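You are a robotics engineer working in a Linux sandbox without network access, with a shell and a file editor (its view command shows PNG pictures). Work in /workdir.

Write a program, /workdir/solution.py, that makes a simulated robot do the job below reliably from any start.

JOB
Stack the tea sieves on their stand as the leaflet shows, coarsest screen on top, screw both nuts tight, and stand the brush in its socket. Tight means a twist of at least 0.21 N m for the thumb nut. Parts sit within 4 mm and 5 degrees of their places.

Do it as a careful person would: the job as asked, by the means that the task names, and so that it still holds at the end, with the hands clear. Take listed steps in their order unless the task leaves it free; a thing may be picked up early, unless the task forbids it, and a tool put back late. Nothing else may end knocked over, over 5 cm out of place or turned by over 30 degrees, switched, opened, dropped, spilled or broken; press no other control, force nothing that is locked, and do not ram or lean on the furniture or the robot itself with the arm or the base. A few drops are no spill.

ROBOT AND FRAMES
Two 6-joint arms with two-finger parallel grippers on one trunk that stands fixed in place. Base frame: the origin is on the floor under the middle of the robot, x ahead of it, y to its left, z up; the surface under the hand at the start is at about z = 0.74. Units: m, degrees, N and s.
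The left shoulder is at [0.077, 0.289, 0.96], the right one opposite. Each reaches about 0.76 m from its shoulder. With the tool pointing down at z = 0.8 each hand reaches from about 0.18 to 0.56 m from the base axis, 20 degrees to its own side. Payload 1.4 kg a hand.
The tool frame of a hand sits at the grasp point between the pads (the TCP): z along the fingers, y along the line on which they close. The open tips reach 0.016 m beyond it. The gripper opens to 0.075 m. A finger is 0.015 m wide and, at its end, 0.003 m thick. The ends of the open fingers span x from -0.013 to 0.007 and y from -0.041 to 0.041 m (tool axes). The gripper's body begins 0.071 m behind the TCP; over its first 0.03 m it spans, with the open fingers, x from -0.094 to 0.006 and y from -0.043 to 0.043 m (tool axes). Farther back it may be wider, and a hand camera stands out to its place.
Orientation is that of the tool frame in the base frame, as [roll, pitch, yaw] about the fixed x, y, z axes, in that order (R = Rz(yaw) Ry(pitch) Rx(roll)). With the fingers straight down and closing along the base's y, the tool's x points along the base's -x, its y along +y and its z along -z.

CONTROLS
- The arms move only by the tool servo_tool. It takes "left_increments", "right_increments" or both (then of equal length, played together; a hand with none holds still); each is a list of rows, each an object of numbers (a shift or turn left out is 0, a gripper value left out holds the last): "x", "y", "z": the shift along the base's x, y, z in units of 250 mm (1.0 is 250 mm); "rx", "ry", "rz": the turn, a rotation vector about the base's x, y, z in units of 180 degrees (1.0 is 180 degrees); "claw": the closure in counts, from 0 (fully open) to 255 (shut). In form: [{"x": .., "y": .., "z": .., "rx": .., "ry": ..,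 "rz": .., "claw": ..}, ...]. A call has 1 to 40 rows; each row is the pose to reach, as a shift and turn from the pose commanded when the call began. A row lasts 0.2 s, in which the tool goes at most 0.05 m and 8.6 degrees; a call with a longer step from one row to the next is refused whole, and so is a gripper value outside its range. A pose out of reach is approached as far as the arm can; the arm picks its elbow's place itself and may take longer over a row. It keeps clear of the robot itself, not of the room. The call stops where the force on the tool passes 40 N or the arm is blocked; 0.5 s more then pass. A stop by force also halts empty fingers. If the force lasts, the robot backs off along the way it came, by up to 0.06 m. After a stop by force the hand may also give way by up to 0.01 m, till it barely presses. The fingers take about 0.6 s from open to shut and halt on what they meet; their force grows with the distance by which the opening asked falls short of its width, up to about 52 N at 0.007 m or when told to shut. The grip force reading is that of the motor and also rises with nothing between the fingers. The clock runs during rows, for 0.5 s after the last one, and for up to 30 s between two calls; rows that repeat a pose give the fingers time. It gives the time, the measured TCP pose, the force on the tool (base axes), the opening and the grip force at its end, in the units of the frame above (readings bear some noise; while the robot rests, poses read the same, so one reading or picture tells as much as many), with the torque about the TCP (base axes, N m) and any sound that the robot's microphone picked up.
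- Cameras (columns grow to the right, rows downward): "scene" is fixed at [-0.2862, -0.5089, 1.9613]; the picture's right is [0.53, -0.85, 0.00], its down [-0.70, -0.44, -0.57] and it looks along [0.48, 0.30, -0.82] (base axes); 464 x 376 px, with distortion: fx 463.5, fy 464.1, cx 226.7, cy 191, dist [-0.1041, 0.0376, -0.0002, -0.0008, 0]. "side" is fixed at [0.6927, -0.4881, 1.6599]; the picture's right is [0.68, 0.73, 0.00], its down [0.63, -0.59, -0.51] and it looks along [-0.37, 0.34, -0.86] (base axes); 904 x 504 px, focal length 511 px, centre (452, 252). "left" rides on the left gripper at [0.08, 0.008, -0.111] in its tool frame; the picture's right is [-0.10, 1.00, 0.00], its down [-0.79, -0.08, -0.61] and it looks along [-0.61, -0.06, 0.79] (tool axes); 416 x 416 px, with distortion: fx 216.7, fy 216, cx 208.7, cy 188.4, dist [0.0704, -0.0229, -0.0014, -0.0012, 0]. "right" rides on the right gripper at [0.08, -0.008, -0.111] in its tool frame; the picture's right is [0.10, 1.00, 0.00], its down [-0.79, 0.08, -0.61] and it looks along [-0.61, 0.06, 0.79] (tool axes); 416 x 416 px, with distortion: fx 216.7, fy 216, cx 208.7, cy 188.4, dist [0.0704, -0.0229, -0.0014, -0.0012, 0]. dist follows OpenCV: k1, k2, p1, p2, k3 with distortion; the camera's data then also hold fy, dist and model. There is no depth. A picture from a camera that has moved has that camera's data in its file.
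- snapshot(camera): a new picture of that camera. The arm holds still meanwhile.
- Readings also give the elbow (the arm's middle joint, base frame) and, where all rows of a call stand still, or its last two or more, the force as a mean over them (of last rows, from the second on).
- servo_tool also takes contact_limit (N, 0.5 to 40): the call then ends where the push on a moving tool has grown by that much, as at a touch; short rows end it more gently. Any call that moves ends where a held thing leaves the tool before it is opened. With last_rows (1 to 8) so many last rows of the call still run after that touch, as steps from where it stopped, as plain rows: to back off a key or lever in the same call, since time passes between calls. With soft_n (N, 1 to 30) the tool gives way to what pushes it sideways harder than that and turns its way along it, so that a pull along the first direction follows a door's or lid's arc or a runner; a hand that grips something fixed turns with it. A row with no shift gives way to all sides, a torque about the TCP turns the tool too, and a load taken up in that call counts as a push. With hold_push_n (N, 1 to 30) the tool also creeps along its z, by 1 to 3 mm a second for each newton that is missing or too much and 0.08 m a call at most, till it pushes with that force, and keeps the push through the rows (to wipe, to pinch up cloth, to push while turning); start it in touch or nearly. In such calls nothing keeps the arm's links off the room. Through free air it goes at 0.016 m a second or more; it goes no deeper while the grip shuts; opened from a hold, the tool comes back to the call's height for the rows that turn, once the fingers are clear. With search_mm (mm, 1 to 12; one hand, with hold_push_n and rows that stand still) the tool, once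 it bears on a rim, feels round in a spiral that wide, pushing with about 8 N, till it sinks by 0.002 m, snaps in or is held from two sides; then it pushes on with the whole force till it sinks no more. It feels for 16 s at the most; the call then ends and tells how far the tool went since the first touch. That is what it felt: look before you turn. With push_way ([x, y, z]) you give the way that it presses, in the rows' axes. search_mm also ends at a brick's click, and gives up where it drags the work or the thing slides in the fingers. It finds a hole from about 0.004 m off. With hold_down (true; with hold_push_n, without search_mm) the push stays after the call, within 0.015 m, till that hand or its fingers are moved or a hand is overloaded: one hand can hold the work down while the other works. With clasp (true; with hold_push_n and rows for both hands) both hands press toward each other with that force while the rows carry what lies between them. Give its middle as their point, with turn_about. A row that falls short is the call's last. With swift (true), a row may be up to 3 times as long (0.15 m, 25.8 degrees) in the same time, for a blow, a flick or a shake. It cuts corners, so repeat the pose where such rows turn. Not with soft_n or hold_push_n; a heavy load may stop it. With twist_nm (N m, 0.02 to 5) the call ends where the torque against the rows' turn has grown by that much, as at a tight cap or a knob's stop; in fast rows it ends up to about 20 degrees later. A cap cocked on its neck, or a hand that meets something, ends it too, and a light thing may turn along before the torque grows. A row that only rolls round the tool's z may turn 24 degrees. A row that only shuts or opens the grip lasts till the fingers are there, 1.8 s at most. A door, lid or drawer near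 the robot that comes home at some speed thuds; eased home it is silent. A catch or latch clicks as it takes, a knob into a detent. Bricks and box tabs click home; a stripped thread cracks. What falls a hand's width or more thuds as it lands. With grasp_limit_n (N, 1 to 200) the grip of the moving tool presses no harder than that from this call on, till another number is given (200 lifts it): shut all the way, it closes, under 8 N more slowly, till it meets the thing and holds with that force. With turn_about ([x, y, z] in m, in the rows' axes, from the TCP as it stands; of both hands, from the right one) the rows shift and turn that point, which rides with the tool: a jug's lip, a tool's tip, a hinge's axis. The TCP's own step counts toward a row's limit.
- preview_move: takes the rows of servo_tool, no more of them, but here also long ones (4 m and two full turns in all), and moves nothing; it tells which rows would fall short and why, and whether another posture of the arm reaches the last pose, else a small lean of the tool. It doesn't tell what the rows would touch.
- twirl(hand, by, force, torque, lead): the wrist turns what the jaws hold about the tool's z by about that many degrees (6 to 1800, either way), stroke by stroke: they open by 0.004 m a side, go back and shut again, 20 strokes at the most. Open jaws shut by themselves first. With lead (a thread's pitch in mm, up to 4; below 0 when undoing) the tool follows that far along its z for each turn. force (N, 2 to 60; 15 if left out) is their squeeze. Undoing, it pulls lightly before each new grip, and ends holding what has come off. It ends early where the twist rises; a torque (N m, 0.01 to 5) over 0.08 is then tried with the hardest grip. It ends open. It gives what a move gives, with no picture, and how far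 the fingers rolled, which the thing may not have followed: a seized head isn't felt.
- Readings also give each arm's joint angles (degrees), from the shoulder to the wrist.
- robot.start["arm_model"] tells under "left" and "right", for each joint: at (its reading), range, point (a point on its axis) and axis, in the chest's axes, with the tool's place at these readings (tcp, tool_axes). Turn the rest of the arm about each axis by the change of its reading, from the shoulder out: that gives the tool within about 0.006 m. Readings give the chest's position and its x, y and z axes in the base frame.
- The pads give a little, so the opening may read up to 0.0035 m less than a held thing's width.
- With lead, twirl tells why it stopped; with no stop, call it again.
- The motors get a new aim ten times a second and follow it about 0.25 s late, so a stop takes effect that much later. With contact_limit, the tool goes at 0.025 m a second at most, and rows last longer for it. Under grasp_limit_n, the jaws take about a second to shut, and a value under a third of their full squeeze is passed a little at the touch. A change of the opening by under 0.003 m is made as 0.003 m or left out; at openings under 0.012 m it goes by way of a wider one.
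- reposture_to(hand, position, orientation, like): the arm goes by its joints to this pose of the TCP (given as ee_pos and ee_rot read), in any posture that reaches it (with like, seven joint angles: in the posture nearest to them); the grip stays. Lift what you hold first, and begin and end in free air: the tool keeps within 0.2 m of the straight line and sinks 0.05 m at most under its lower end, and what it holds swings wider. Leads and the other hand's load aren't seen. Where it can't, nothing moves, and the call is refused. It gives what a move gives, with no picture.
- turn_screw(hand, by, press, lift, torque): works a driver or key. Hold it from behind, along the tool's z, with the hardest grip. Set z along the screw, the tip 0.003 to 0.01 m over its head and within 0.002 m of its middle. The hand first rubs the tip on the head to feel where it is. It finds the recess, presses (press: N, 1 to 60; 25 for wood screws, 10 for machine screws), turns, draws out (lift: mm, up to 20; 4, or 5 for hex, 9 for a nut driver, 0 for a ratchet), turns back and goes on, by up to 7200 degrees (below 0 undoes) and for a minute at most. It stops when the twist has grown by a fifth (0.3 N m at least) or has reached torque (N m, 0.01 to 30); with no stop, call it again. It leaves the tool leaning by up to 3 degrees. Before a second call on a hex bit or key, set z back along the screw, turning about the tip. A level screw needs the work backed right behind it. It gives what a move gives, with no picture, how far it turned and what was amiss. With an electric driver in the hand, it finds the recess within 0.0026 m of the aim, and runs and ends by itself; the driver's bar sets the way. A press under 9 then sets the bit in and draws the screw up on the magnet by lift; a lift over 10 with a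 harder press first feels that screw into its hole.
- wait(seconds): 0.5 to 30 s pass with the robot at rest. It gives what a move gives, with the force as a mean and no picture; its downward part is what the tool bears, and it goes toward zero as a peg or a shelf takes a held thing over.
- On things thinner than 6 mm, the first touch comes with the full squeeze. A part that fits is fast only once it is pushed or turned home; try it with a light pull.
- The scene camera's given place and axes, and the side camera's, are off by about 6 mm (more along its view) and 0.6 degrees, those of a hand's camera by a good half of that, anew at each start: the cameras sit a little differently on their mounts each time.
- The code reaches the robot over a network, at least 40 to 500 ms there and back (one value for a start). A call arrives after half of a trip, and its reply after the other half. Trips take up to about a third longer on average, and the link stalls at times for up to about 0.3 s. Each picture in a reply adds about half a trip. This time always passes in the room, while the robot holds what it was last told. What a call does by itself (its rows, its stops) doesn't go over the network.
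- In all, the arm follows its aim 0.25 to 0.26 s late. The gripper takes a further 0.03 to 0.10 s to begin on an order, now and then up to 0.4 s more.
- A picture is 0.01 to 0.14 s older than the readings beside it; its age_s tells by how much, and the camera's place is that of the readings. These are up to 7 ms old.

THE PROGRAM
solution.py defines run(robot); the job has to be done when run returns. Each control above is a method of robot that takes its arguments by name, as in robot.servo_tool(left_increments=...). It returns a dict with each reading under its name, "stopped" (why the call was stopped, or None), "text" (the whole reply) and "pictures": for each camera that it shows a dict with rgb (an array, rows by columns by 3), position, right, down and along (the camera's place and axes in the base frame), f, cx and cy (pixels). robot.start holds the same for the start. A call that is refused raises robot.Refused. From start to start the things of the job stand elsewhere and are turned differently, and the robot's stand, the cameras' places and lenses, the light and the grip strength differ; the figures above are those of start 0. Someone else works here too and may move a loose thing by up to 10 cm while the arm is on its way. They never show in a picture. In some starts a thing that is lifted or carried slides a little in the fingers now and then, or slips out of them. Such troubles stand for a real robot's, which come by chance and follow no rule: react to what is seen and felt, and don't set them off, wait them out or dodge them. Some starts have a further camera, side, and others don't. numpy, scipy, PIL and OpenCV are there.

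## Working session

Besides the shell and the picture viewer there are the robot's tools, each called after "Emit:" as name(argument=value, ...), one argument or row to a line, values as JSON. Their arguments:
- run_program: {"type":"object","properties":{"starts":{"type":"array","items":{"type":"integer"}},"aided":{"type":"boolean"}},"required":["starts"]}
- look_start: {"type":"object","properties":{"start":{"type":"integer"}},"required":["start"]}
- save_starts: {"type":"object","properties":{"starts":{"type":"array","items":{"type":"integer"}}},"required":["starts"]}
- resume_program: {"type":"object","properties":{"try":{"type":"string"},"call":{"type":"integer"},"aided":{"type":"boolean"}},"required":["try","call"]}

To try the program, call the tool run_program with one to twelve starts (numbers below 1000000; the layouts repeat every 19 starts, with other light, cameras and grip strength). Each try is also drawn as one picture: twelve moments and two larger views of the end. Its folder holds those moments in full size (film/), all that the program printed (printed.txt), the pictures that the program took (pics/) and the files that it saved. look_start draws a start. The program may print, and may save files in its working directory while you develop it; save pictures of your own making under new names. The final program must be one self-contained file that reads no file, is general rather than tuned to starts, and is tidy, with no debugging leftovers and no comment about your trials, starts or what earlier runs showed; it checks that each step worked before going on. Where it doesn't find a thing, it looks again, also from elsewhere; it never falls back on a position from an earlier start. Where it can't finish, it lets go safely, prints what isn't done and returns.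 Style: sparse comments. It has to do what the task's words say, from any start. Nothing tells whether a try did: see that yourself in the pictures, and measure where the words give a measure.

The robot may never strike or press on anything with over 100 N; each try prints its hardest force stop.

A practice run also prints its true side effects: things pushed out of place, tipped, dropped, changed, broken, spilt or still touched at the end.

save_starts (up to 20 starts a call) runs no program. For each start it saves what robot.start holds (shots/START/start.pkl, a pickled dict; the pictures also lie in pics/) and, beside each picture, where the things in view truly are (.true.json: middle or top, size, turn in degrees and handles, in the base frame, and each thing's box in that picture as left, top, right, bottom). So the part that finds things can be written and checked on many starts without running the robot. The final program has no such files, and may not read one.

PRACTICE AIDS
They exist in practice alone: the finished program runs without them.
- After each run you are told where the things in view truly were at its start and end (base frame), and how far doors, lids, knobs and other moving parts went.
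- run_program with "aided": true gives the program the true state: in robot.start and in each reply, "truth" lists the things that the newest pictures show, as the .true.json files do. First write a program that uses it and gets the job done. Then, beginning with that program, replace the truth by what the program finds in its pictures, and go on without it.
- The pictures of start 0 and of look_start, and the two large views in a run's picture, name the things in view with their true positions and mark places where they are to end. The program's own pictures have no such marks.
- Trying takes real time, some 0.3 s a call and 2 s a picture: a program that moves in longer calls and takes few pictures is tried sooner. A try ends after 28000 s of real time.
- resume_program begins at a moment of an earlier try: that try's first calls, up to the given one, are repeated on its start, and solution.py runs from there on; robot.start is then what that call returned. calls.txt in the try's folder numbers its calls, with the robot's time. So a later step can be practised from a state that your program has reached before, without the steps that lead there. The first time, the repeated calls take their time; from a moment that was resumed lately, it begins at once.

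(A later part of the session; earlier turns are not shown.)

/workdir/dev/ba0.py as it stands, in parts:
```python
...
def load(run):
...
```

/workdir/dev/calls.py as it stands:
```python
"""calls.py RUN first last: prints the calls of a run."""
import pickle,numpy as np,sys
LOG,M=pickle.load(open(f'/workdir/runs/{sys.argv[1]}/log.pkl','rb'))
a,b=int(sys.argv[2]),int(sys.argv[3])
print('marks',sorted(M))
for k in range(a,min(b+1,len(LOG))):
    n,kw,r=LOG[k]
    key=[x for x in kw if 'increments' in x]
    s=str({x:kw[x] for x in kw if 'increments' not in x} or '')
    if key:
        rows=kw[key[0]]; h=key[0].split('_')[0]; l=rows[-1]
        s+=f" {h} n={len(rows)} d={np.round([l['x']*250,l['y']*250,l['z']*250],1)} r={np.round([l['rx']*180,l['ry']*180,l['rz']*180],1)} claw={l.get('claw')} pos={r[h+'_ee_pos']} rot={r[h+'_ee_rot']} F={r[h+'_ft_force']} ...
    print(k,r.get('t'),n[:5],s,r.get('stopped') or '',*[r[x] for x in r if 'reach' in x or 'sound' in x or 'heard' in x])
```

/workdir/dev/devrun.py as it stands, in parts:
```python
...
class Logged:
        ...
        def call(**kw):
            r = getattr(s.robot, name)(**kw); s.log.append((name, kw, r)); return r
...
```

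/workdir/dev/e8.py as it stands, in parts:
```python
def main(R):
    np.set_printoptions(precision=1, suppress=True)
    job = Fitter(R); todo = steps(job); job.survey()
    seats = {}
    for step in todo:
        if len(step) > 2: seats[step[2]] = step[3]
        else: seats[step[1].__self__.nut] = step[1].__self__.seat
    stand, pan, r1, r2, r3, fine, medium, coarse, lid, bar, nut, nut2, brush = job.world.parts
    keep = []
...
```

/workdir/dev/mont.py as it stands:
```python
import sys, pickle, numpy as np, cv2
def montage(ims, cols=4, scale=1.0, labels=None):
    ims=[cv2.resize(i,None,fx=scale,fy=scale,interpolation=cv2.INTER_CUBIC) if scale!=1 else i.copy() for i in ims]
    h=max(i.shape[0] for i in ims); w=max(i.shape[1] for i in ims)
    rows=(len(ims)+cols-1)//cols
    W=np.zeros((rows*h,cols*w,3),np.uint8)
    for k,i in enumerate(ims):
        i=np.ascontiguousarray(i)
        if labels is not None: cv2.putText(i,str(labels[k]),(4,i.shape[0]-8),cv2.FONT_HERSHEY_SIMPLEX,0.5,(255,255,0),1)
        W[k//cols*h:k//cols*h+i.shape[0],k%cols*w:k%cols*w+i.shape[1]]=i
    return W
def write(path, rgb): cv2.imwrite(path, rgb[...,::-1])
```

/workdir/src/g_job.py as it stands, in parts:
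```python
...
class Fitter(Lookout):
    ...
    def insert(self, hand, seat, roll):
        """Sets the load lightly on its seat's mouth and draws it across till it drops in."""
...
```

Emit:
run_program(
  starts=[0,1,2,3,5,8,9,12,16,17],
  aided=true,
)

```text
start 0: the program ran to its end; ended at 287 s after 153 calls; force stops 0; side effects: none; picture: runs/022_start0/film.png
truly, at the start (base frame, m): sieve stand middle [0.464, 0.011, 0.825], turned -92.0 degrees; catch pan middle [0.451, 0.341, 0.759], turned 90.0 degrees; sieve ring middle [0.319, 0.341, 0.765], turned 90.0 degrees; fine screen middle [0.33, -0.378, 0.756], turned 89.0 degrees; sieve ring middle [0.319, 0.209, 0.765], turned 90.0 degrees; medium screen middle [0.458, -0.255, 0.756], turned 109.0 degrees; sieve ring middle [0.451, 0.209, 0.765], turned 90.0 degrees; coarse screen middle [0.333, -0.252, 0.756], turned 129.0 degrees; sieve lid middle [0.454, -0.38, 0.761], turned 89.0 degrees; clamp bar middle [0.304, -0.043, 0.761], turned -92.0 degrees; screen brush middle [0.245, -0.126, 0.794], turned 88.0 degrees; thumb nut middle [0.252, 0.034, 0.752], turned 88.0 degrees; thumb nut middle [0.25, -0.036, 0.752], turned 88.0 degrees; clamp tray middle [0.279, -0.042, 0.752], turned -92.0 degrees; ring tray middle [0.385, 0.275, 0.746], turned -90.0 degrees; screen tray middle [0.394, -0.317, 0.746], turned -91.0 degrees
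truly, at the end (base frame, m): sieve stand middle [0.464, 0.011, 0.825], turned -92.0 degrees; catch pan middle [0.446, 0.34, 0.759], turned 93.0 degrees; sieve ring middle [0.311, 0.326, 0.765], turned 86.0 degrees; fine screen middle [0.33, -0.378, 0.756], turned 89.0 degrees; sieve ring middle [0.319, 0.209, 0.765], turned 90.0 degrees; medium screen middle [0.461, -0.244, 0.756], turned 109.0 degrees; sieve ring middle [0.451, 0.209, 0.765], turned 90.0 degrees; coarse screen middle [0.327, -0.147, 0.765], turned 126.0 degrees; sieve lid middle [0.437, -0.301, 0.764], turned 100.0 degrees; clamp bar middle [0.38, -0.038, 0.75], turned -93.0 degrees; screen brush middle [0.252, -0.133, 0.794], turned 101.0 degrees; thumb nut middle [0.427, 0.096, 0.758], turned 172.0 degrees; thumb nut middle [0.277, -0.045, 0.752], turned 59.0 degrees; ring tray middle [0.385, 0.275, 0.746], turned -90.0 degrees; green t-shirt middle [0.567, 0.552, 0.777], its own corners (two of the hem, then the upper outer ends) [[0.557, 0.469, 0.742], [0.539, 0.559, 0.742], [0.668, 0.569, 0.741], [0.492, 0.495, 0.741]], the middle of its top edge [0.636, 0.64, 0.747], 17% lying open; screen tray middle [0.394, -0.317, 0.746], turned -91.0 degrees
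calls 153 real 619

start 1: the program ran to its end; ended at 298 s after 184 calls; force stops 0; side effects: none; picture: runs/022_start1/film.png
truly, at the start (base frame, m): sieve stand middle [0.442, 0.083, 0.825], turned -93.0 degrees; catch pan middle [0.464, 0.429, 0.759], turned 86.0 degrees; sieve ring middle [0.333, 0.439, 0.765], turned 86.0 degrees; fine screen middle [0.318, -0.268, 0.756], turned 22.0 degrees; sieve ring middle [0.323, 0.307, 0.765], turned 86.0 degrees; medium screen middle [0.448, -0.127, 0.756], turned 110.0 degrees; sieve ring middle [0.454, 0.297, 0.765], turned 86.0 degrees; coarse screen middle [0.322, -0.127, 0.756], turned 130.0 degrees; sieve lid middle [0.447, -0.252, 0.761], turned 90.0 degrees; clamp bar middle [0.31, 0.09, 0.761], turned -90.0 degrees; screen brush middle [0.254, 0.005, 0.794], turned 90.0 degrees; thumb nut middle [0.255, 0.165, 0.752], turned 90.0 degrees; thumb nut middle [0.255, 0.095, 0.752], turned 90.0 degrees; clamp tray middle [0.285, 0.09, 0.752], turned -90.0 degrees; ring tray middle [0.393, 0.368, 0.746], turned -94.0 degrees; screen tray middle [0.385, -0.19, 0.746], turned -90.0 degrees
truly, at the end (base frame, m): sieve stand middle [0.442, 0.083, 0.825], turned -93.0 degrees; catch pan middle [0.464, 0.404, 0.759], turned 89.0 degrees; sieve ring middle [0.333, 0.439, 0.765], turned 86.0 degrees; fine screen middle [0.318, -0.268, 0.756], turned 22.0 degrees; sieve ring middle [0.351, 0.299, 0.765], turned 99.0 degrees; medium screen middle [0.445, -0.122, 0.756], turned 110.0 degrees; sieve ring middle [0.454, 0.297, 0.765], turned 86.0 degrees; coarse screen middle [0.306, -0.008, 0.772], turned -171.0 degrees; sieve lid middle [0.446, -0.25, 0.761], turned 89.0 degrees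; clamp bar middle [0.383, 0.082, 0.769], turned -90.0 degrees; screen brush middle [0.335, -0.026, 0.761], turned 20.0 degrees; thumb nut middle [0.257, 0.147, 0.752], turned 87.0 degrees; thumb nut middle [0.267, 0.102, 0.752], turned 100.0 degrees; ring tray middle [0.393, 0.368, 0.746], turned -94.0 degrees; green t-shirt middle [0.567, 0.653, 0.777], its own corners (two of the hem, then the upper outer ends) [[0.557, 0.569, 0.742], [0.539, 0.66, 0.742], [0.668, 0.669, 0.741], [0.492, 0.595, 0.741]], the middle of its top edge [0.636, 0.741, 0.747], 17% lying open; screen tray middle [0.385, -0.19, 0.746], turned -90.0 degrees
calls 184 real 625

start 2: the program ran to its end; ended at 347 s after 166 calls; force stops 0; side effects: none; picture: runs/022_start2/film.png
truly, at the start (base frame, m): sieve stand middle [0.556, 0.157, 0.825], turned -83.0 degrees; catch pan middle [0.55, 0.484, 0.759], turned 90.0 degrees; sieve ring middle [0.418, 0.485, 0.765], turned 90.0 degrees; fine screen middle [0.418, -0.195, 0.756], turned 87.0 degrees; sieve ring middle [0.418, 0.353, 0.765], turned 90.0 degrees; medium screen middle [0.55, -0.077, 0.756], turned 107.0 degrees; sieve ring middle [0.55, 0.352, 0.765], turned 90.0 degrees; coarse screen middle [0.425, -0.07, 0.756], turned 127.0 degrees; sieve lid middle [0.542, -0.201, 0.761], turned 87.0 degrees; clamp bar middle [0.41, 0.14, 0.761], turned -90.0 degrees; screen brush middle [0.354, 0.055, 0.794], turned 90.0 degrees; thumb nut middle [0.355, 0.215, 0.752], turned 90.0 degrees; thumb nut middle [0.355, 0.145, 0.752], turned 90.0 degrees; clamp tray middle [0.385, 0.14, 0.752], turned -90.0 degrees; screen tray middle [0.484, -0.136, 0.746], turned -93.0 degrees; ring tray middle [0.484, 0.419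, 0.746], turned -90.0 degrees
truly, at the end (base frame, m): sieve stand middle [0.556, 0.157, 0.825], turned -83.0 degrees; catch pan middle [0.513, 0.472, 0.759], turned 91.0 degrees; sieve ring middle [0.412, 0.456, 0.765], turned 56.0 degrees; fine screen middle [0.418, -0.195, 0.756], turned 87.0 degrees; sieve ring middle [0.418, 0.353, 0.765], turned 90.0 degrees; medium screen middle [0.531, -0.044, 0.761], turned 107.0 degrees; sieve ring middle [0.55, 0.352, 0.765], turned 90.0 degrees; coarse screen middle [0.446, -0.007, 0.765], turned 136.0 degrees; sieve lid middle [0.542, -0.201, 0.761], turned 87.0 degrees; clamp bar middle [0.421, 0.138, 0.761], turned -90.0 degrees; screen brush middle [0.354, 0.055, 0.794], turned 90.0 degrees; thumb nut middle [0.352, 0.235, 0.759], turned 13.0 degrees; thumb nut middle [0.367, 0.141, 0.752], turned 90.0 degrees; ring tray middle [0.484, 0.419, 0.746], turned -90.0 degrees; green t-shirt middle [0.667, 0.703, 0.777], its own corners (two of the hem, then the upper outer ends) [[0.657, 0.619, 0.742], [0.639, 0.71, 0.742], [0.768, 0.719, 0.741], [0.592, 0.645, 0.741]], the middle of its top edge [0.736, 0.791, 0.747], 17% lying open; clamp tray middle [0.385, 0.14, 0.752], turned -90.0 degrees
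calls 166 real 677

start 3: the program ran to its end; ended at 270 s after 152 calls; force stops 0; side effects: none; picture: runs/022_start3/film.png
truly, at the start (base frame, m): sieve stand middle [0.512, 0.105, 0.825], turned 91.0 degrees; catch pan middle [0.502, 0.432, 0.759], turned 86.0 degrees; sieve ring middle [0.37, 0.441, 0.765], turned 86.0 degrees; fine screen middle [0.367, -0.278, 0.756], turned 88.0 degrees; sieve ring middle [0.362, 0.309, 0.765], turned 86.0 degrees; medium screen middle [0.496, -0.156, 0.756], turned 108.0 degrees; sieve ring middle [0.494, 0.301, 0.765], turned 86.0 degrees; coarse screen middle [0.371, -0.153, 0.756], turned 128.0 degrees; sieve lid middle [0.492, -0.281, 0.761], turned 88.0 degrees; clamp bar middle [0.354, 0.077, 0.761], turned -91.0 degrees; screen brush middle [0.296, -0.007, 0.794], turned 89.0 degrees; thumb nut middle [0.3, 0.153, 0.752], turned 89.0 degrees; thumb nut middle [0.299, 0.083, 0.752], turned 89.0 degrees; clamp tray middle [0.329, 0.078, 0.752], turned -91.0 degrees; screen tray middle [0.432, -0.217, 0.746], turned -92.0 degrees; ring tray middle [0.432, 0.371, 0.746], turned -94.0 degrees
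truly, at the end (base frame, m): sieve stand middle [0.512, 0.105, 0.825], turned 91.0 degrees; catch pan middle [0.516, 0.433, 0.759], turned 68.0 degrees; sieve ring middle [0.37, 0.441, 0.765], turned 86.0 degrees; fine screen middle [0.367, -0.278, 0.756], turned 88.0 degrees; sieve ring middle [0.409, 0.296, 0.786], turned 86.0 degrees; medium screen middle [0.487, -0.144, 0.756], turned 108.0 degrees; sieve ring middle [0.494, 0.301, 0.765], turned 86.0 degrees; coarse screen middle [0.366, -0.11, 0.762], turned 134.0 degrees; sieve lid middle [0.492, -0.281, 0.761], turned 88.0 degrees; clamp bar middle [0.424, 0.081, 0.745], turned -87.0 degrees; screen brush middle [0.333, 0.046, 0.757], turned 93.0 degrees; thumb nut middle [0.326, 0.155, 0.752], turned 89.0 degrees; thumb nut middle [0.32, 0.081, 0.752], turned 81.0 degrees; ring tray middle [0.432, 0.371, 0.746], turned -94.0 degrees; green t-shirt middle [0.617, 0.652, 0.777], its own corners (two of the hem, then the upper outer ends) [[0.607, 0.569, 0.742], [0.589, 0.659, 0.742], [0.718, 0.669, 0.741], [0.542, 0.595, 0.741]], the middle of its top edge [0.686, 0.74, 0.747], 17% lying open; screen tray middle [0.432, -0.217, 0.746], turned -92.0 degrees
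calls 152 real 543

start 5: the program ran to its end; ended at 255 s after 134 calls; force stops 0; side effects: none; picture: runs/022_start5/film.png
truly, at the start (base frame, m): sieve stand middle [0.593, 0.024, 0.825], turned -82.0 degrees; catch pan middle [0.601, 0.391, 0.759], turned 90.0 degrees; sieve ring middle [0.469, 0.391, 0.765], turned 90.0 degrees; fine screen middle [0.467, -0.319, 0.756], turned -91.0 degrees; sieve ring middle [0.469, 0.259, 0.765], turned 90.0 degrees; medium screen middle [0.598, -0.178, 0.756], turned 108.0 degrees; sieve ring middle [0.601, 0.259, 0.765], turned 90.0 degrees; coarse screen middle [0.472, -0.174, 0.756], turned 128.0 degrees; sieve lid middle [0.593, -0.302, 0.761], turned 88.0 degrees; clamp bar middle [0.46, 0.054, 0.761], turned -89.0 degrees; screen brush middle [0.405, -0.032, 0.794], turned 91.0 degrees; thumb nut middle [0.404, 0.128, 0.752], turned 91.0 degrees; thumb nut middle [0.405, 0.058, 0.752], turned 91.0 degrees; clamp tray middle [0.435, 0.054, 0.752], turned -89.0 degrees; screen tray middle [0.533, -0.239, 0.746], turned -92.0 degrees; ring tray middle [0.535, 0.325, 0.746], turned -90.0 degrees
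truly, at the end (base frame, m): sieve stand middle [0.593, 0.024, 0.825], turned -82.0 degrees; catch pan middle [0.587, 0.385, 0.759], turned 79.0 degrees; sieve ring middle [0.469, 0.391, 0.765], turned 90.0 degrees; fine screen middle [0.467, -0.319, 0.756], turned -91.0 degrees; sieve ring middle [0.503, 0.263, 0.765], turned 83.0 degrees; medium screen middle [0.598, -0.178, 0.756], turned 108.0 degrees; sieve ring middle [0.605, 0.259, 0.765], turned 91.0 degrees; coarse screen middle [0.477, -0.154, 0.756], turned 137.0 degrees; sieve lid middle [0.593, -0.303, 0.761], turned 88.0 degrees; clamp bar middle [0.523, 0.047, 0.757], turned -82.0 degrees; screen brush middle [0.532, -0.095, 0.749], turned -93.0 degrees; thumb nut middle [0.469, 0.12, 0.752], turned 98.0 degrees; thumb nut middle [0.414, 0.047, 0.752], turned 97.0 degrees; ring tray middle [0.535, 0.325, 0.746], turned -90.0 degrees; clamp tray middle [0.448, 0.047, 0.752], turned -82.0 degrees; green t-shirt middle [0.717, 0.603, 0.777], its own corners (two of the hem, then the upper outer ends) [[0.707, 0.519, 0.742], [0.689, 0.61, 0.742], [0.818, 0.619, 0.741], [0.642, 0.545, 0.741]], the middle of its top edge [0.786, 0.691, 0.747], 17% lying open
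calls 134 real 519

start 8: the program ran to its end; ended at 70 s after 50 calls; force stops 0; side effects: none; picture: runs/022_start8/film.png
truly, at the start (base frame, m): sieve stand middle [0.562, 0.155, 0.825], turned -92.0 degrees; catch pan middle [0.551, 0.491, 0.759], turned 90.0 degrees; sieve ring middle [0.419, 0.491, 0.765], turned 90.0 degrees; fine screen middle [0.429, -0.215, 0.756], turned 91.0 degrees; sieve ring middle [0.419, 0.359, 0.765], turned 90.0 degrees; medium screen middle [0.551, -0.087, 0.756], turned 111.0 degrees; sieve ring middle [0.551, 0.359, 0.765], turned 90.0 degrees; coarse screen middle [0.426, -0.09, 0.756], turned 131.0 degrees; sieve lid middle [0.554, -0.211, 0.761], turned 91.0 degrees; clamp bar middle [0.403, 0.155, 0.761], turned -86.0 degrees; screen brush middle [0.354, 0.066, 0.794], turned 94.0 degrees; thumb nut middle [0.343, 0.225, 0.752], turned 94.0 degrees; thumb nut middle [0.348, 0.156, 0.752], turned 94.0 degrees; clamp tray middle [0.378, 0.153, 0.752], turned -86.0 degrees; screen tray middle [0.49, -0.151, 0.746], turned -89.0 degrees; ring tray middle [0.485, 0.425, 0.746], turned -90.0 degrees
truly, at the end (base frame, m): sieve stand middle [0.562, 0.155, 0.825], turned -92.0 degrees; catch pan middle [0.551, 0.491, 0.759], turned 90.0 degrees; sieve ring middle [0.419, 0.491, 0.765], turned 90.0 degrees; fine screen middle [0.429, -0.215, 0.756], turned 91.0 degrees; sieve ring middle [0.419, 0.359, 0.765], turned 90.0 degrees; medium screen middle [0.551, -0.087, 0.756], turned 111.0 degrees; sieve ring middle [0.551, 0.359, 0.765], turned 90.0 degrees; coarse screen middle [0.426, -0.09, 0.756], turned 131.0 degrees; sieve lid middle [0.554, -0.211, 0.761], turned 91.0 degrees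; clamp bar middle [0.459, 0.146, 0.745], turned -86.0 degrees; screen brush middle [0.354, 0.066, 0.794], turned 94.0 degrees; thumb nut middle [0.343, 0.225, 0.752], turned 94.0 degrees; thumb nut middle [0.416, 0.13, 0.752], turned 94.0 degrees; clamp tray middle [0.378, 0.153, 0.752], turned -86.0 degrees; ring tray middle [0.485, 0.425, 0.746], turned -90.0 degrees; screen tray middle [0.49, -0.151, 0.746], turned -89.0 degrees
calls 50 real 151

start 9: the program ran to its end; ended at 248 s after 136 calls; force stops 0; side effects: none; picture: runs/022_start9/film.png
truly, at the start (base frame, m): sieve stand middle [0.527, -0.062, 0.825], turned -91.0 degrees; catch pan middle [0.551, 0.291, 0.759], turned 90.0 degrees; sieve ring middle [0.419, 0.291, 0.765], turned 90.0 degrees; fine screen middle [0.421, -0.398, 0.756], turned 90.0 degrees; sieve ring middle [0.419, 0.159, 0.765], turned 90.0 degrees; medium screen middle [0.546, -0.271, 0.756], turned 110.0 degrees; sieve ring middle [0.551, 0.159, 0.765], turned 90.0 degrees; coarse screen middle [0.42, -0.272, 0.756], turned 130.0 degrees; sieve lid middle [0.546, -0.396, 0.761], turned 90.0 degrees; clamp bar middle [0.403, -0.063, 0.761], turned -85.0 degrees; screen brush middle [0.354, -0.152, 0.794], turned 95.0 degrees; thumb nut middle [0.342, 0.008, 0.752], turned 95.0 degrees; thumb nut middle [0.348, -0.062, 0.752], turned 95.0 degrees; ring tray middle [0.485, 0.225, 0.746], turned -90.0 degrees; screen tray middle [0.483, -0.335, 0.746], turned -90.0 degrees; green t-shirt middle [0.667, 0.502, 0.777], its own corners (two of the hem, then the upper outer ends) [[0.657, 0.419, 0.742], [0.639, 0.509, 0.742], [0.768, 0.519, 0.741], [0.592, 0.445, 0.741]], the middle of its top edge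 [0.736, 0.59, 0.747], 17% lying open
truly, at the end (base frame, m): sieve stand middle [0.527, -0.062, 0.825], turned -91.0 degrees; catch pan middle [0.547, 0.29, 0.759], turned 91.0 degrees; sieve ring middle [0.419, 0.292, 0.765], turned 90.0 degrees; fine screen middle [0.421, -0.398, 0.756], turned 90.0 degrees; sieve ring middle [0.428, 0.179, 0.765], turned 153.0 degrees; medium screen middle [0.487, -0.246, 0.762], turned 103.0 degrees; sieve ring middle [0.551, 0.159, 0.765], turned 90.0 degrees; coarse screen middle [0.411, -0.255, 0.756], turned 130.0 degrees; sieve lid middle [0.546, -0.396, 0.761], turned 90.0 degrees; clamp bar middle [0.441, -0.061, 0.756], turned -89.0 degrees; screen brush middle [0.354, -0.152, 0.794], turned 95.0 degrees; thumb nut middle [0.391, -0.028, 0.757], turned 54.0 degrees; thumb nut middle [0.493, 0.003, 0.758], turned 93.0 degrees; ring tray middle [0.484, 0.225, 0.746], turned -90.0 degrees; screen tray middle [0.483, -0.335, 0.746], turned -90.0 degrees; clamp tray middle [0.378, -0.064, 0.752], turned -85.0 degrees
calls 136 real 523

start 12: the program ran to its end; ended at 296 s after 167 calls; force stops 0; side effects: none; picture: runs/022_start12/film.png
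truly, at the start (base frame, m): sieve stand middle [0.458, 0.045, 0.825], turned -92.0 degrees; catch pan middle [0.456, 0.385, 0.759], turned 88.0 degrees; sieve ring middle [0.324, 0.391, 0.765], turned 88.0 degrees; fine screen middle [0.318, -0.322, 0.756], turned 90.0 degrees; sieve ring middle [0.319, 0.259, 0.765], turned 88.0 degrees; medium screen middle [0.444, -0.197, 0.756], turned 110.0 degrees; sieve ring middle [0.451, 0.254, 0.765], turned 88.0 degrees; coarse screen middle [0.318, -0.196, 0.756], turned 130.0 degrees; sieve lid middle [0.442, -0.321, 0.761], turned 90.0 degrees; clamp bar middle [0.31, 0.04, 0.761], turned -90.0 degrees; screen brush middle [0.254, -0.045, 0.794], turned 90.0 degrees; thumb nut middle [0.255, 0.115, 0.752], turned 90.0 degrees; thumb nut middle [0.255, 0.045, 0.752], turned 90.0 degrees; ring tray middle [0.387, 0.322, 0.746], turned -92.0 degrees; clamp tray middle [0.285, 0.04, 0.752], turned -90.0 degrees; screen tray middle [0.381, -0.259, 0.746], turned -90.0 degrees
truly, at the end (base frame, m): sieve stand middle [0.458, 0.045, 0.825], turned -92.0 degrees; catch pan middle [0.448, 0.358, 0.759], turned 89.0 degrees; sieve ring middle [0.324, 0.391, 0.765], turned 88.0 degrees; fine screen middle [0.318, -0.322, 0.756], turned 90.0 degrees; sieve ring middle [0.399, 0.224, 0.79], turned 61.0 degrees; medium screen middle [0.437, -0.193, 0.756], turned 108.0 degrees; sieve ring middle [0.451, 0.253, 0.765], turned 87.0 degrees; coarse screen middle [0.345, -0.149, 0.762], turned 130.0 degrees; sieve lid middle [0.442, -0.321, 0.761], turned 90.0 degrees; clamp bar middle [0.376, 0.043, 0.75], turned -92.0 degrees; screen brush middle [0.284, -0.023, 0.753], turned 88.0 degrees; thumb nut middle [0.255, 0.116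, 0.752], turned 90.0 degrees; thumb nut middle [0.266, 0.033, 0.752], turned 85.0 degrees; ring tray middle [0.387, 0.322, 0.746], turned -92.0 degrees; green t-shirt middle [0.567, 0.603, 0.777], its own corners (two of the hem, then the upper outer ends) [[0.557, 0.519, 0.742], [0.539, 0.61, 0.742], [0.668, 0.619, 0.741], [0.492, 0.545, 0.741]], the middle of its top edge [0.636, 0.691, 0.747], 17% lying open; screen tray middle [0.381, -0.259, 0.746], turned -90.0 degrees
calls 167 real 615

start 16: the program ran to its end; ended at 258 s after 133 calls; force stops 0; side effects: none; picture: runs/022_start16/film.png
truly, at the start (base frame, m): sieve stand middle [0.453, 0.101, 0.825], turned 3.0 degrees; catch pan middle [0.407, 0.395, 0.759], turned 88.0 degrees; sieve ring middle [0.275, 0.4, 0.765], turned 88.0 degrees; fine screen middle [0.282, -0.304, 0.756], turned 92.0 degrees; sieve ring middle [0.27, 0.269, 0.765], turned 88.0 degrees; medium screen middle [0.403, -0.174, 0.756], turned 112.0 degrees; sieve ring middle [0.402, 0.263, 0.765], turned 88.0 degrees; coarse screen middle [0.277, -0.179, 0.756], turned 132.0 degrees; sieve lid middle [0.407, -0.298, 0.761], turned 92.0 degrees; clamp bar middle [0.252, 0.033, 0.761], turned -88.0 degrees; screen brush middle [0.198, -0.053, 0.794], turned 92.0 degrees; thumb nut middle [0.195, 0.107, 0.752], turned 92.0 degrees; thumb nut middle [0.197, 0.037, 0.752], turned 92.0 degrees; clamp tray middle [0.227, 0.033, 0.752], turned -88.0 degrees; screen tray middle [0.342, -0.239, 0.746], turned -88.0 degrees; ring tray middle [0.339, 0.332, 0.746], turned -92.0 degrees
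truly, at the end (base frame, m): sieve stand middle [0.453, 0.101, 0.825], turned 3.0 degrees; catch pan middle [0.441, 0.165, 0.771], turned 82.0 degrees; sieve ring middle [0.275, 0.4, 0.765], turned 88.0 degrees; fine screen middle [0.282, -0.304, 0.756], turned 92.0 degrees; sieve ring middle [0.293, 0.274, 0.765], turned 68.0 degrees; medium screen middle [0.366, -0.097, 0.763], turned 128.0 degrees; sieve ring middle [0.402, 0.263, 0.765], turned 88.0 degrees; coarse screen middle [0.274, -0.094, 0.765], turned 148.0 degrees; sieve lid middle [0.407, -0.298, 0.761], turned 92.0 degrees; clamp bar middle [0.316, 0.037, 0.745], turned -88.0 degrees; screen brush middle [0.198, -0.053, 0.794], turned 91.0 degrees; thumb nut middle [0.236, 0.12, 0.752], turned 53.0 degrees; thumb nut middle [0.197, 0.037, 0.752], turned 92.0 degrees; ring tray middle [0.339, 0.332, 0.746], turned -92.0 degrees; screen tray middle [0.342, -0.239, 0.746], turned -88.0 degrees; clamp tray middle [0.227, 0.033, 0.752], turned -88.0 degrees
calls 133 real 541

start 17: the program ran to its end; ended at 140 s after 95 calls; force stops 0; side effects: sieve brush is still touched; picture: runs/022_start17/film.png
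truly, at the start (base frame, m): sieve stand middle [0.503, -0.043, 0.825], turned -89.0 degrees; catch pan middle [0.516, 0.292, 0.759], turned 86.0 degrees; sieve ring middle [0.384, 0.3, 0.765], turned 86.0 degrees; fine screen middle [0.376, -0.415, 0.756], turned 87.0 degrees; sieve ring middle [0.376, 0.168, 0.765], turned 86.0 degrees; medium screen middle [0.507, -0.296, 0.756], turned 107.0 degrees; sieve ring middle [0.508, 0.16, 0.765], turned 86.0 degrees; coarse screen middle [0.382, -0.29, 0.756], turned 127.0 degrees; sieve lid middle [0.501, -0.42, 0.761], turned 87.0 degrees; clamp bar middle [0.36, -0.06, 0.761], turned -90.0 degrees; screen brush middle [0.304, -0.145, 0.794], turned 90.0 degrees; thumb nut middle [0.305, 0.015, 0.752], turned 90.0 degrees; thumb nut middle [0.305, -0.055, 0.752], turned 90.0 degrees; screen tray middle [0.441, -0.356, 0.746], turned -93.0 degrees; clamp tray middle [0.335, -0.06, 0.752], turned -90.0 degrees; ring tray middle [0.446, 0.23, 0.746], turned -94.0 degrees
truly, at the end (base frame, m): sieve stand middle [0.503, -0.043, 0.825], turned -89.0 degrees; catch pan middle [0.516, 0.292, 0.759], turned 86.0 degrees; sieve ring middle [0.384, 0.3, 0.765], turned 86.0 degrees; fine screen middle [0.376, -0.415, 0.756], turned 87.0 degrees; sieve ring middle [0.376, 0.168, 0.765], turned 86.0 degrees; medium screen middle [0.507, -0.296, 0.756], turned 107.0 degrees; sieve ring middle [0.508, 0.16, 0.765], turned 86.0 degrees; coarse screen middle [0.382, -0.29, 0.756], turned 127.0 degrees; sieve lid middle [0.501, -0.42, 0.761], turned 87.0 degrees; clamp bar middle [0.428, -0.044, 0.753], turned -91.0 degrees; screen brush middle [0.307, -0.145, 0.802], turned 88.0 degrees; thumb nut middle [0.282, 0.015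, 0.752], turned 66.0 degrees; thumb nut middle [0.266, -0.071, 0.752], turned 67.0 degrees; clamp tray middle [0.268, -0.064, 0.752], turned -114.0 degrees; screen tray middle [0.441, -0.356, 0.746], turned -93.0 degrees; ring tray middle [0.446, 0.23, 0.746], turned -94.0 degrees
calls 95 real 297
```

```bash
cd /workdir && for s in 0 1 2 3 5 8 9 12 16 17; do echo "== $s"; grep -E "^drop|^skip|inject|not dropped|^   the|^   no" runs/022_start$s/trace.txt | grep -v "slipped out" | sed 's/inject at row/r/' | tr '\n' ';' | cut -c1-1300; echo; done
```

```text
== 0
r 3 bar;drop bar [399.   1. 916.] ('T', 380, -38, 750, -93.0, 164);r 4 nut;drop nut [341. -55. 877.] ('T', 284, -44, 752, 62.0, 0);r 15 nut;drop nut [466.  88. 953.] ('T', 427, 96, 758, 172.0, 0);r 6 brush;not dropped;skip medium screen list index out of range;r 5 coarse screen;drop coarse screen [352. -78. 853.] ('T', 327, -147, 765, 126.0, 0);r 1 ring;drop ring [390. 325. 877.] ('T', 311, 326, 765, 86.0, 0);r 4 lid;drop lid [ 446. -222.  853.] ('T', 437, -301, 764, 100.0, 4);r 2 pan;drop pan [485. 284. 930.] ('T', 446, 340, 759, 93.0, 0);

== 1
r 8 bar;drop bar [413.  91. 949.] ('T', 383, 82, 769, -90.0, 9);r 3 nut;drop nut [289. 128. 853.] ('T', 258, 148, 752, 87.0, 0);r 2 nut;drop nut [311. 115. 852.] ('T', 268, 103, 752, 101.0, 0);r 2 brush;   the right hand was held up on its way;drop brush [340.  -2. 840.] ('T', 326, 5, 795, 49.0, 1);r 1 medium screen;drop medium screen [424. -83. 819.] ('T', 445, -122, 756, 110.0, 0);r 3 coarse screen;   the left hand was held up on its way;drop coarse screen [323. -21. 904.] ('T', 306, -8, 772, -171.0, 15);r 2 ring;drop ring [412. 339. 879.] ('T', 454, 297, 765, 86.0, 0);r 5 pan;drop pan [512. 385. 969.] ('T', 464, 404, 759, 89.0, 0);

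== 2
r 1 bar;drop bar [473. 163. 899.] ('T', 421, 138, 761, -90.0, 0);r 1 nut;drop nut [431. 128. 869.] ('T', 367, 141, 752, 90.0, 0);skip brush the brush is not where it was;r 3 medium screen;drop medium screen [507.  34. 832.] ('T', 531, -44, 761, 107.0, 7);r 5 coarse screen;drop coarse screen [469. 100. 892.] ('T', 446, -7, 765, 136.0, 12);r 5 ring;drop ring [430. 423. 873.] ('T', 418, 353, 765, 90.0, 0);skip lid list index out of range;r 2 pan;drop pan [489. 421. 850.] ('T', 513, 472, 759, 91.0, 0);

== 3
r 3 bar;drop bar [434. 113. 929.] ('T', 424, 81, 745, -87.0, 0);r 2 nut;drop nut [381. 162. 891.] ('T', 326, 155, 752, 89.0, 0);r 2 nut;drop nut [351.  72. 849.] ('T', 320, 80, 752, 81.0, 0);r 5 brush;   the left hand was held up on its way;drop brush [430.  57. 887.] ('T', 333, 46, 757, 93.0, 93);r 2 medium screen;drop medium screen [495. -92. 811.] ('T', 487, -144, 756, 108.0, 0);r 3 coarse screen;drop coarse screen [392. -25. 823.] ('T', 366, -110, 762, 134.0, 8);r 4 ring;drop ring [485. 340. 880.] ('T', 494, 301, 765, 86.0, 0);skip lid list index out of range;r 3 pan;drop pan [561. 385. 834.] ('T', 516, 433, 759, 68.0, 0);

== 5
r 3 bar;drop bar [527.   7. 926.] ('T', 518, 47, 754, -85.0, 150);   no way to carry the nut;r 1 nut;r 4 nut;drop nut [506. 122. 933.] ('T', 465, 123, 752, 91.0, 0);r 2 brush;   the left hand was held up on its way;drop brush [509. -50. 841.] ('T', 532, -95, 749, -93.0, 88);skip medium screen list index out of range;r 2 coarse screen;drop coarse screen [491. -93. 820.] ('T', 477, -154, 756, 137.0, 0);r 2 ring;drop ring [537. 216. 881.] ('T', 503, 263, 765, 83.0, 0);skip lid list index out of range;r 2 pan;drop pan [539. 333. 914.] ('T', 587, 385, 759, 79.0, 0);

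== 8
r 4 bar;drop bar [503. 147. 937.] ('T', 459, 146, 745, -86.0, 0);r 1 nut;   the left hand was held up on its way;drop nut [425. 131. 867.] ('T', 416, 130, 752, 94.0, 0);skip nut no way to carry the nut;skip brush no way to carry the nut;skip medium screen no way to carry the nut;skip coarse screen no way to carry the nut;skip ring no way to carry the nut;skip lid no way to carry the nut;skip pan no way to carry the nut;

== 9
r 4 bar;drop bar [467. -58. 949.] ('T', 441, -61, 756, -89.0, 25);r 3 nut;drop nut [421. -63. 894.] ('T', 391, -28, 757, 54.0, 45);r 14 nut;drop nut [523.  19. 955.] ('T', 493, 3, 758, 93.0, 0);skip brush the brush is not where it was;r 3 medium screen;drop medium screen [ 426. -209.  845.] ('T', 494, -247, 762, 110.0, 8);r 3 coarse screen;drop coarse screen [ 413. -203.  839.] ('T', 411, -255, 756, 130.0, 0);r 4 ring;drop ring [410. 284. 875.] ('T', 428, 179, 765, 153.0, 0);skip lid list index out of range;r 1 pan;drop pan [558. 245. 914.] ('T', 547, 290, 759, 91.0, 0);

== 12
r 4 bar;drop bar [394.  56. 949.] ('T', 376, 43, 750, -92.0, 16);r 4 nut;drop nut [321.  20. 883.] ('T', 266, 32, 752, 84.0, 0);r 1 nut;drop nut [270. 119. 831.] ('T', 255, 115, 752, 89.0, 0);r 1 brush;   the left hand was held up on its way;drop brush [343. -30. 838.] ('T', 284, -23, 753, 88.0, 88);r 1 medium screen;drop medium screen [ 405. -144.  808.] ('T', 437, -193, 756, 108.0, 0);r 3 coarse screen;drop coarse screen [381. -71. 844.] ('T', 345, -149, 762, 130.0, 8);r 8 ring;drop ring [443. 215. 884.] ('T', 451, 254, 765, 88.0, 0);skip lid list index out of range;r 3 pan;drop pan [430. 357. 931.] ('T', 448, 358, 759, 89.0, 0);

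== 16
r 4 bar;drop bar [295.  42. 893.] ('T', 292, 35, 756, -72.0, 14);r 5 nut;drop nut [250. 138. 886.] ('T', 236, 120, 752, 53.0, 0);skip nut the nut is not where it was;skip brush the brush is not where it was;r 5 medium screen;drop medium screen [343. -12. 844.] ('T', 366, -97, 763, 128.0, 15);r 4 coarse screen;drop coarse screen [286.   3. 839.] ('T', 274, -94, 765, 148.0, 0);r 3 ring;drop ring [346. 239. 869.] ('T', 293, 274, 765, 68.0, 0);skip lid list index out of range;r 21 pan;drop pan [460. 155. 808.] ('T', 441, 165, 771, 82.0, 5);

== 17
r 4 bar;drop bar [447. -43. 949.] ('T', 428, -44, 753, -92.0, 28);r 5 nut;drop nut [442. -81. 937.] ('T', 337, -67, 752, 92.0, 180);r 1 nut;drop nut [376.  30. 874.] ('T', 316, 17, 752, 90.0, 0);r 3 brush;not dropped;skip medium screen the left hand was held up on its way;skip coarse screen the left hand was held up on its way;skip ring the left hand was held up on its way;skip lid the left hand was held up on its way;skip pan the left hand was held up on its way;
```

```bash
cd /workdir && for s in 8 17; do echo "== $s"; cut -c1-150 runs/022_start$s/trace.txt | grep -v ^mark | tail -22; done; python3 dev/calls.py 022_start8 36 50 | cut -c1-260; python3 dev/calls.py 022_start17 76 95 | cut -c1-260
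```

```text
== 8
@10 survey, unknown: []
@10 bar left [407. 157. 756.] tilt 30 az -86
   @20 held 0.0369 0.92 tilt 0.1 ('T', 402, 154, 794, -87.0, 0)
inject at row 4 bar
   the bar slipped out of the fingers
drop bar [503. 147. 937.] ('T', 459, 146, 745, -86.0, 0)
@27 nut left [355. 156. 744.] tilt 30 az 1
   @36 held 0.0291 0.82 tilt 1.6 ('T', 347, 157, 785, 94.0, 1)
inject at row 1 nut
   the left hand was held up on its way
drop nut [425. 131. 867.] ('T', 416, 130, 752, 94.0, 0)
skip nut no way to carry the nut
skip brush no way to carry the nut
skip medium screen no way to carry the nut
skip coarse screen no way to carry the nut
skip ring no way to carry the nut
skip lid no way to carry the nut
skip pan no way to carry the nut
== 17
   the bar slipped out of the fingers
drop bar [447. -43. 949.] ('T', 428, -44, 753, -92.0, 28)
@41 nut right [309. -56. 744.] tilt 22 az 34
   @50 held 0.029 0.92 tilt 0.5 ('T', 304, -55, 784, 90.0, 0)
inject at row 5 nut
   the nut slipped out of the fingers
drop nut [442. -81. 937.] ('T', 337, -67, 752, 92.0, 180)
@57 nut left [311.  16. 744.] tilt 22 az -37
   @67 held 0.029 0.95 tilt 1.3 ('T', 305, 17, 783, 91.0, 1)
inject at row 1 nut
   the nut slipped out of the fingers
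drop nut [376.  30. 874.] ('T', 316, 17, 752, 90.0, 0)
@74 brush left [ 312. -144.  745.] tilt 54 az -60
   @83 held 0.0139 0.96 tilt 0.3 ('T', 303, -145, 827, 90.0, 0)
inject at row 3 brush
   @85 over [ 4.  -2.5 50.1] tilt 0.8 az -41 roll 0
not dropped
skip medium screen the left hand was held up on its way
skip coarse screen the left hand was held up on its way
skip ring the left hand was held up on its way
skip lid the left hand was held up on its way
skip pan the left hand was held up on its way
marks [24, 26, 40, 42]
36 None snaps {'camera': 'left'} 
37 57.8 servo  left n=8 d=[ 71.7 -24.3  69.3] r=[-0.  0. -0.] claw=255 pos=[0.4128, 0.1334, 0.8658] rot=[179.7, 27.5, 178.8] F=[-2.6, 0.9, -0.1] M=[-0.05, -0.03, -0.01] w=0.029 
38 58.6 repos {'hand': 'left', 'position': [0.4144988649309215, 0.13267332408825594, 0.8677349268083949], 'orientation': [179.90040814098793, 27.95784397416348, 178.91532914269996], 'like': [27.9, 17.4, 0.0, 112.5, 25.3, 102.3, 24.1]} 
39 60.4 servo {'grasp_limit_n': 200} left n=2 d=[0. 0. 0.] r=[0. 0. 0.] claw=0 pos=[0.4119, 0.133, 0.8657] rot=[179.6, 27.3, 178.6] F=[-0.8, 0.5, 0.2] M=[0.04, -0.01, 0.0] w=0.075  thud
40 62.2 servo  left n=6 d=[-59.4  -7.9  74.5] r=[-0.  -0.1 -1.3] claw=None pos=[0.3527, 0.1245, 0.9392] rot=[179.8, 27.5, 177.5] F=[-0.1, 0.3, -2.1] M=[-0.04, 0.0, -0.03] w=0.075 
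41 None snaps {'camera': 'left'} 
42 66.7 servo  left n=18 d=[65.  19.5 21.8] r=[  26.9   16.  -117.5] claw=None pos=[0.4201, 0.1435, 0.9648] rot=[-178.8, 2.2, 58.1] F=[-7.6, 4.6, -4.2] M=[-0.01, -0.06, 0.1] w=0.075 
43 None snaps {'camera': 'left'} 
44 None snaps {'camera': 'left'} 
45 None snaps {'camera': 'left'} 
46 None snaps {'camera': 'left'} 
47 None snaps {'camera': 'left'} 
48 None snaps {'camera': 'left'} 
49 None snaps {'camera': 'left'} 
50 None snaps {'camera': 'left'} 
marks [38, 40, 54, 56, 71, 73]
76 122.3 servo  left n=22 d=[ -65.9 -150.7  -19.9] r=[  -2.6  -61.3 -110.7] claw=None pos=[0.3132, -0.1349, 0.8384] rot=[177.2, 51.9, 117.5] F=[0.5, -0.4, 1.0] M=[0.0, 0.04, 0.03] w=0.0313 
77 None snaps {'camera': 'left'} 
78 124.1 servo  left n=5 d=[ -5.    0.2 -25.5] r=[ 0.5  0.4 -0.8] claw=None pos=[0.3099, -0.1348, 0.8125] rot=[177.1, 51.6, 116.7] F=[-0.2, 0.4, 1.3] M=[0.03, -0.01, 0.01] w=0.0313 
79 None snaps {'camera': 'left'} 
80 125.6 servo  left n=4 d=[ -0.3   0.5 -19.6] r=[0.1 0.1 0.5] claw=None pos=[0.3093, -0.134, 0.7937] rot=[177.0, 51.2, 116.7] F=[0.3, 1.1, 1.7] M=[0.04, 0.02, -0.03] w=0.0313 
81 127.2 servo {'grasp_limit_n': 35} left n=2 d=[0. 0. 0.] r=[0. 0. 0.] claw=255 pos=[0.3097, -0.1339, 0.7939] rot=[177.3, 51.5, 117.0] F=[-1.2, 0.3, 1.1] M=[0.05, 0.0, 0.01] w=0.0139 
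82 128.4 servo  left n=3 d=[ 2.3 -0.8 40.3] r=[-0.7 -0.3  0.1] claw=None pos=[0.3095, -0.133, 0.8266] rot=[177.3, 51.5, 117.0] F=[0.0, 1.6, -1.3] M=[-0.02, -0.05, 0.0] w=0.0139 
83 None snaps {'camera': 'left'} 
84 131.2 servo  left n=10 d=[149.6  22.4  14.4] r=[ 0.1 -0.3 18.7] claw=255 pos=[0.4589, -0.1132, 0.8474] rot=[177.4, 52.2, 135.3] F=[-2.3, 2.1, 0.5] M=[-0.04, 0.04, -0.01] w=0.0183 
85 132.0 repos {'hand': 'left', 'position': [0.45957710834012505, -0.11389412102920171, 0.8490087666731915], 'orientation': [177.4105399539045, 52.49816410771705, 135.31361544777468], 'like': [47.2, 41.4, 0.0, 93.0, -6.5, 94.6, 1.5]} 
86 None snaps {'camera': 'left'} 
87 134.4 servo  left n=8 d=[-149.4  -19.2  -31.8] r=[  0.5  -0.1 -18.4] claw=None pos=[0.3253, -0.1444, 0.8422] rot=[174.8, 57.4, 116.1] F=[2.4, -1.8, 2.3] M=[0.07, -0.02, 0.04] w=0.0183 
88 None snaps {'camera': 'left'} 
89 135.7 servo  left n=2 d=[-2.4 -1.  -1.8] r=[ 0.1  0.3 -0.3] claw=None pos=[0.3247, -0.1448, 0.842] rot=[174.8, 57.4, 116.0] F=[1.2, 1.1, 2.3] M=[-0.05, -0.06, 0.01] w=0.0183 
90 None snaps {'camera': 'left'} 
91 136.9 servo  left n=2 d=[-0.5 -0.2 -0.1] r=[ 0.   0.  -0.1] claw=None pos=[0.3246, -0.1449, 0.842] rot=[174.8, 57.4, 115.9] F=[1.3, 1.2, 2.6] M=[-0.02, -0.08, 0.03] w=0.0183 
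92 None snaps {'camera': 'left'} 
93 138.2 servo  left n=2 d=[-0.4 -0.  -0. ] r=[-0.  0. -0.] claw=None pos=[0.3245, -0.145, 0.842] rot=[174.8, 57.4, 115.9] F=[1.4, 1.2, 2.8] M=[-0.04, -0.07, 0.02] w=0.0183 
94 None snaps {'camera': 'left'} 
95 139.5 servo  left n=2 d=[-0.3  0.  -0.1] r=[ 0.  0. -0.] claw=None pos=[0.3244, -0.1451, 0.842] rot=[174.8, 57.4, 115.9] F=[1.1, 1.0, 3.4] M=[-0.04, -0.05, -0.03] w=0.0183 
```

```bash
cd /workdir && for s in 2 9 16; do echo "== $s"; grep -B3 -A1 "not where" runs/022_start$s/trace.txt | cut -c1-150; done;  grep -B4 -A3 "no way" runs/022_start5/trace.txt | cut -c1-150
```

```text
== 2
@79 nut left [365. 216. 744.] tilt 22 az -18
skip nut the nut slipped out of the fingers
@90 brush right [364.  56. 744.] tilt 54 az 48
skip brush the brush is not where it was
@96 medium screen left [559. -76. 744.] tilt 36 az -36
== 9
mark 61
drop nut [523.  19. 955.] ('T', 493, 3, 758, 93.0, 0)
@62 brush left [ 357. -146.  746.] tilt 48 az -53
skip brush the brush is not where it was
@69 medium screen right [ 552. -270.  744.] tilt 30 az 4
== 16
mark 51
drop nut [250. 138. 886.] ('T', 236, 120, 752, 53.0, 0)
@52 nut left [208.  44. 744.] tilt 5 az -30
skip nut the nut is not where it was
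@56 find brush
@59 brush right [210. -46. 745.] tilt 54 az 134
skip brush the brush is not where it was
@67 medium screen left [ 414. -164.  744.] tilt 30 az -52
mark 27
drop bar [527.   7. 926.] ('T', 518, 47, 754, -85.0, 150)
@28 nut right [408.  54. 744.] tilt 36 az 24
   @37 held 0.029 0.59! tilt 1.7 ('T', 402, 58, 782, 90.0, 1)
   no way to carry the nut
inject at row 1 nut
   the nut slipped out of the fingers
@40 nut left [407. 125. 744.] tilt 30 az -10
```

```bash
cd /workdir && python3 dev/calls.py 022_start2 84 96 | cut -c1-300; sed -i 's/^def main(R):/def main(R):/' dev/e8.py; cat > dev/show.py <<'EOF'
"""show.py RUN call... : thaws the nearest earlier mark is not needed; raw pictures -> tmp/a.png"""
import sys,pickle,cv2,numpy as np
sys.path.insert(0,'/workdir/dev')
from mont import montage, write
ims=[];lb=[]
for a in sys.argv[1:]:
    run,ks=a.split(':'); L=pickle.load(open(f'/workdir/runs/{run}/log.pkl','rb'))[0]
    for k in map(int,ks.split(',')):
        while L[k][0]!='snapshot': k-=1
        rgb=L[k][2]['pictures'][L[k][1]['camera']]['rgb']
        ims.append((255*(rgb[:280]/255)**.7).astype(np.uint8)); lb.append(f'{run[-2:]} {k}')
write('/workdir/tmp/a.png',montage(ims,4,1,lb))
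EOF
python3 dev/show.py 022_start2:85,87,95,96 022_start9:68,69 022_start16:55,56,66,67 022_start5:37 022_start17:86
```

```text
marks [60, 62, 76, 78, 110, 114, 131, 133, 147, 149, 163, 165]
84 None snaps {'camera': 'left'} 
85 176.0 servo  left n=4 d=[ -1.6  -1.7 -20.7] r=[-0.1  0.2 -0.5] claw=None pos=[0.346, 0.2173, 0.7634] rot=[-176.5, 20.0, 167.8] F=[-0.8, 1.3, 1.0] M=[0.0, 0.02, -0.05] w=0.0468 
86 177.5 servo  left n=2 d=[ 3.2 -0.1 -0.6] r=[ 0.1 -0.4 -0.1] claw=None pos=[0.3483, 0.2168, 0.7616] rot=[-176.7, 20.2, 167.5] F=[0.1, 1.1, 0.5] M=[-0.01, 0.05, 0.0] w=0.0468 
87 179.9 servo {'grasp_limit_n': 35} left n=2 d=[0. 0. 0.] r=[0. 0. 0.] claw=255 pos=[0.3496, 0.2166, 0.7618] rot=[-176.7, 20.3, 167.6] F=[-1.2, -0.2, 0.8] M=[0.0, -0.08, -0.02] w=0.0288 
88 183.0 servo  left n=3 d=[ 1.5 -1.3 35.8] r=[-0.1 -0.1  0.2] claw=None pos=[0.3506, 0.2161, 0.7947] rot=[-176.8, 20.4, 167.6] F=[0.2, -0.6, -0.4] M=[0.02, -0.02, -0.02] w=0.0 stopped in row 3 (left hand): the held thing left the tool; the commanded pose is now the measured one
89 184.2 repos {'hand': 'left', 'position': [0.3521370915920209, 0.2156223136379284, 0.7957763865244776], 'orientation': [-176.75855583384083, 20.749414093615066, 167.6120864142322], 'like': [14.4, 14.0, 0.0, 135.7, 9.8, 87.5, 1.9]} 
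90 185.8 servo  left n=3 d=[-1.1  0.3 39.1] r=[0.1 0.3 0. ] claw=None pos=[0.3496, 0.216, 0.8353] rot=[-176.8, 20.2, 167.5] F=[0.4, -0.2, -1.9] M=[0.01, -0.02, -0.02] w=0.0 
91 189.5 servo  left n=11 d=[-77.2 200.  166.1] r=[ 2.1 11.   8.3] claw=None pos=[0.2747, 0.4144, 1.0004] rot=[-177.4, 9.2, 175.9] F=[-1.4, -1.9, -2.1] M=[0.03, -0.03, 0.04] w=0.0 
92 191.3 servo {'grasp_limit_n': 200} right n=2 d=[0. 0. 0.] r=[0. 0. 0.] claw=148 pos=[0.2791, -0.4167, 0.9977] rot=[176.3, 10.2, -171.2] F=[0.5, -1.0, -0.3] M=[0.03, -0.05, 0.01] w=0.0312 
93 196.6 servo  right n=21 d=[  71.7  460.3 -161.9] r=[ 20.6 -37.8  35.9] claw=None pos=[0.3521, 0.0425, 0.8372] rot=[174.8, 52.6, -134.7] F=[-0.2, -0.1, 0.9] M=[-0.07, 0.04, -0.03] w=0.0312 
94 None snaps {'camera': 'right'} 
95 None snaps {'camera': 'right'} 
96 201.4 servo  right n=3 d=[ 2.6 -2.7 40.5] r=[ 0.3  0.4 -0.4] claw=None pos=[0.3529, 0.0412, 0.8724] rot=[174.8, 52.4, -134.7] F=[-1.0, -0.4, -1.3] M=[0.0, -0.05, 0.01] w=0.0312 
```

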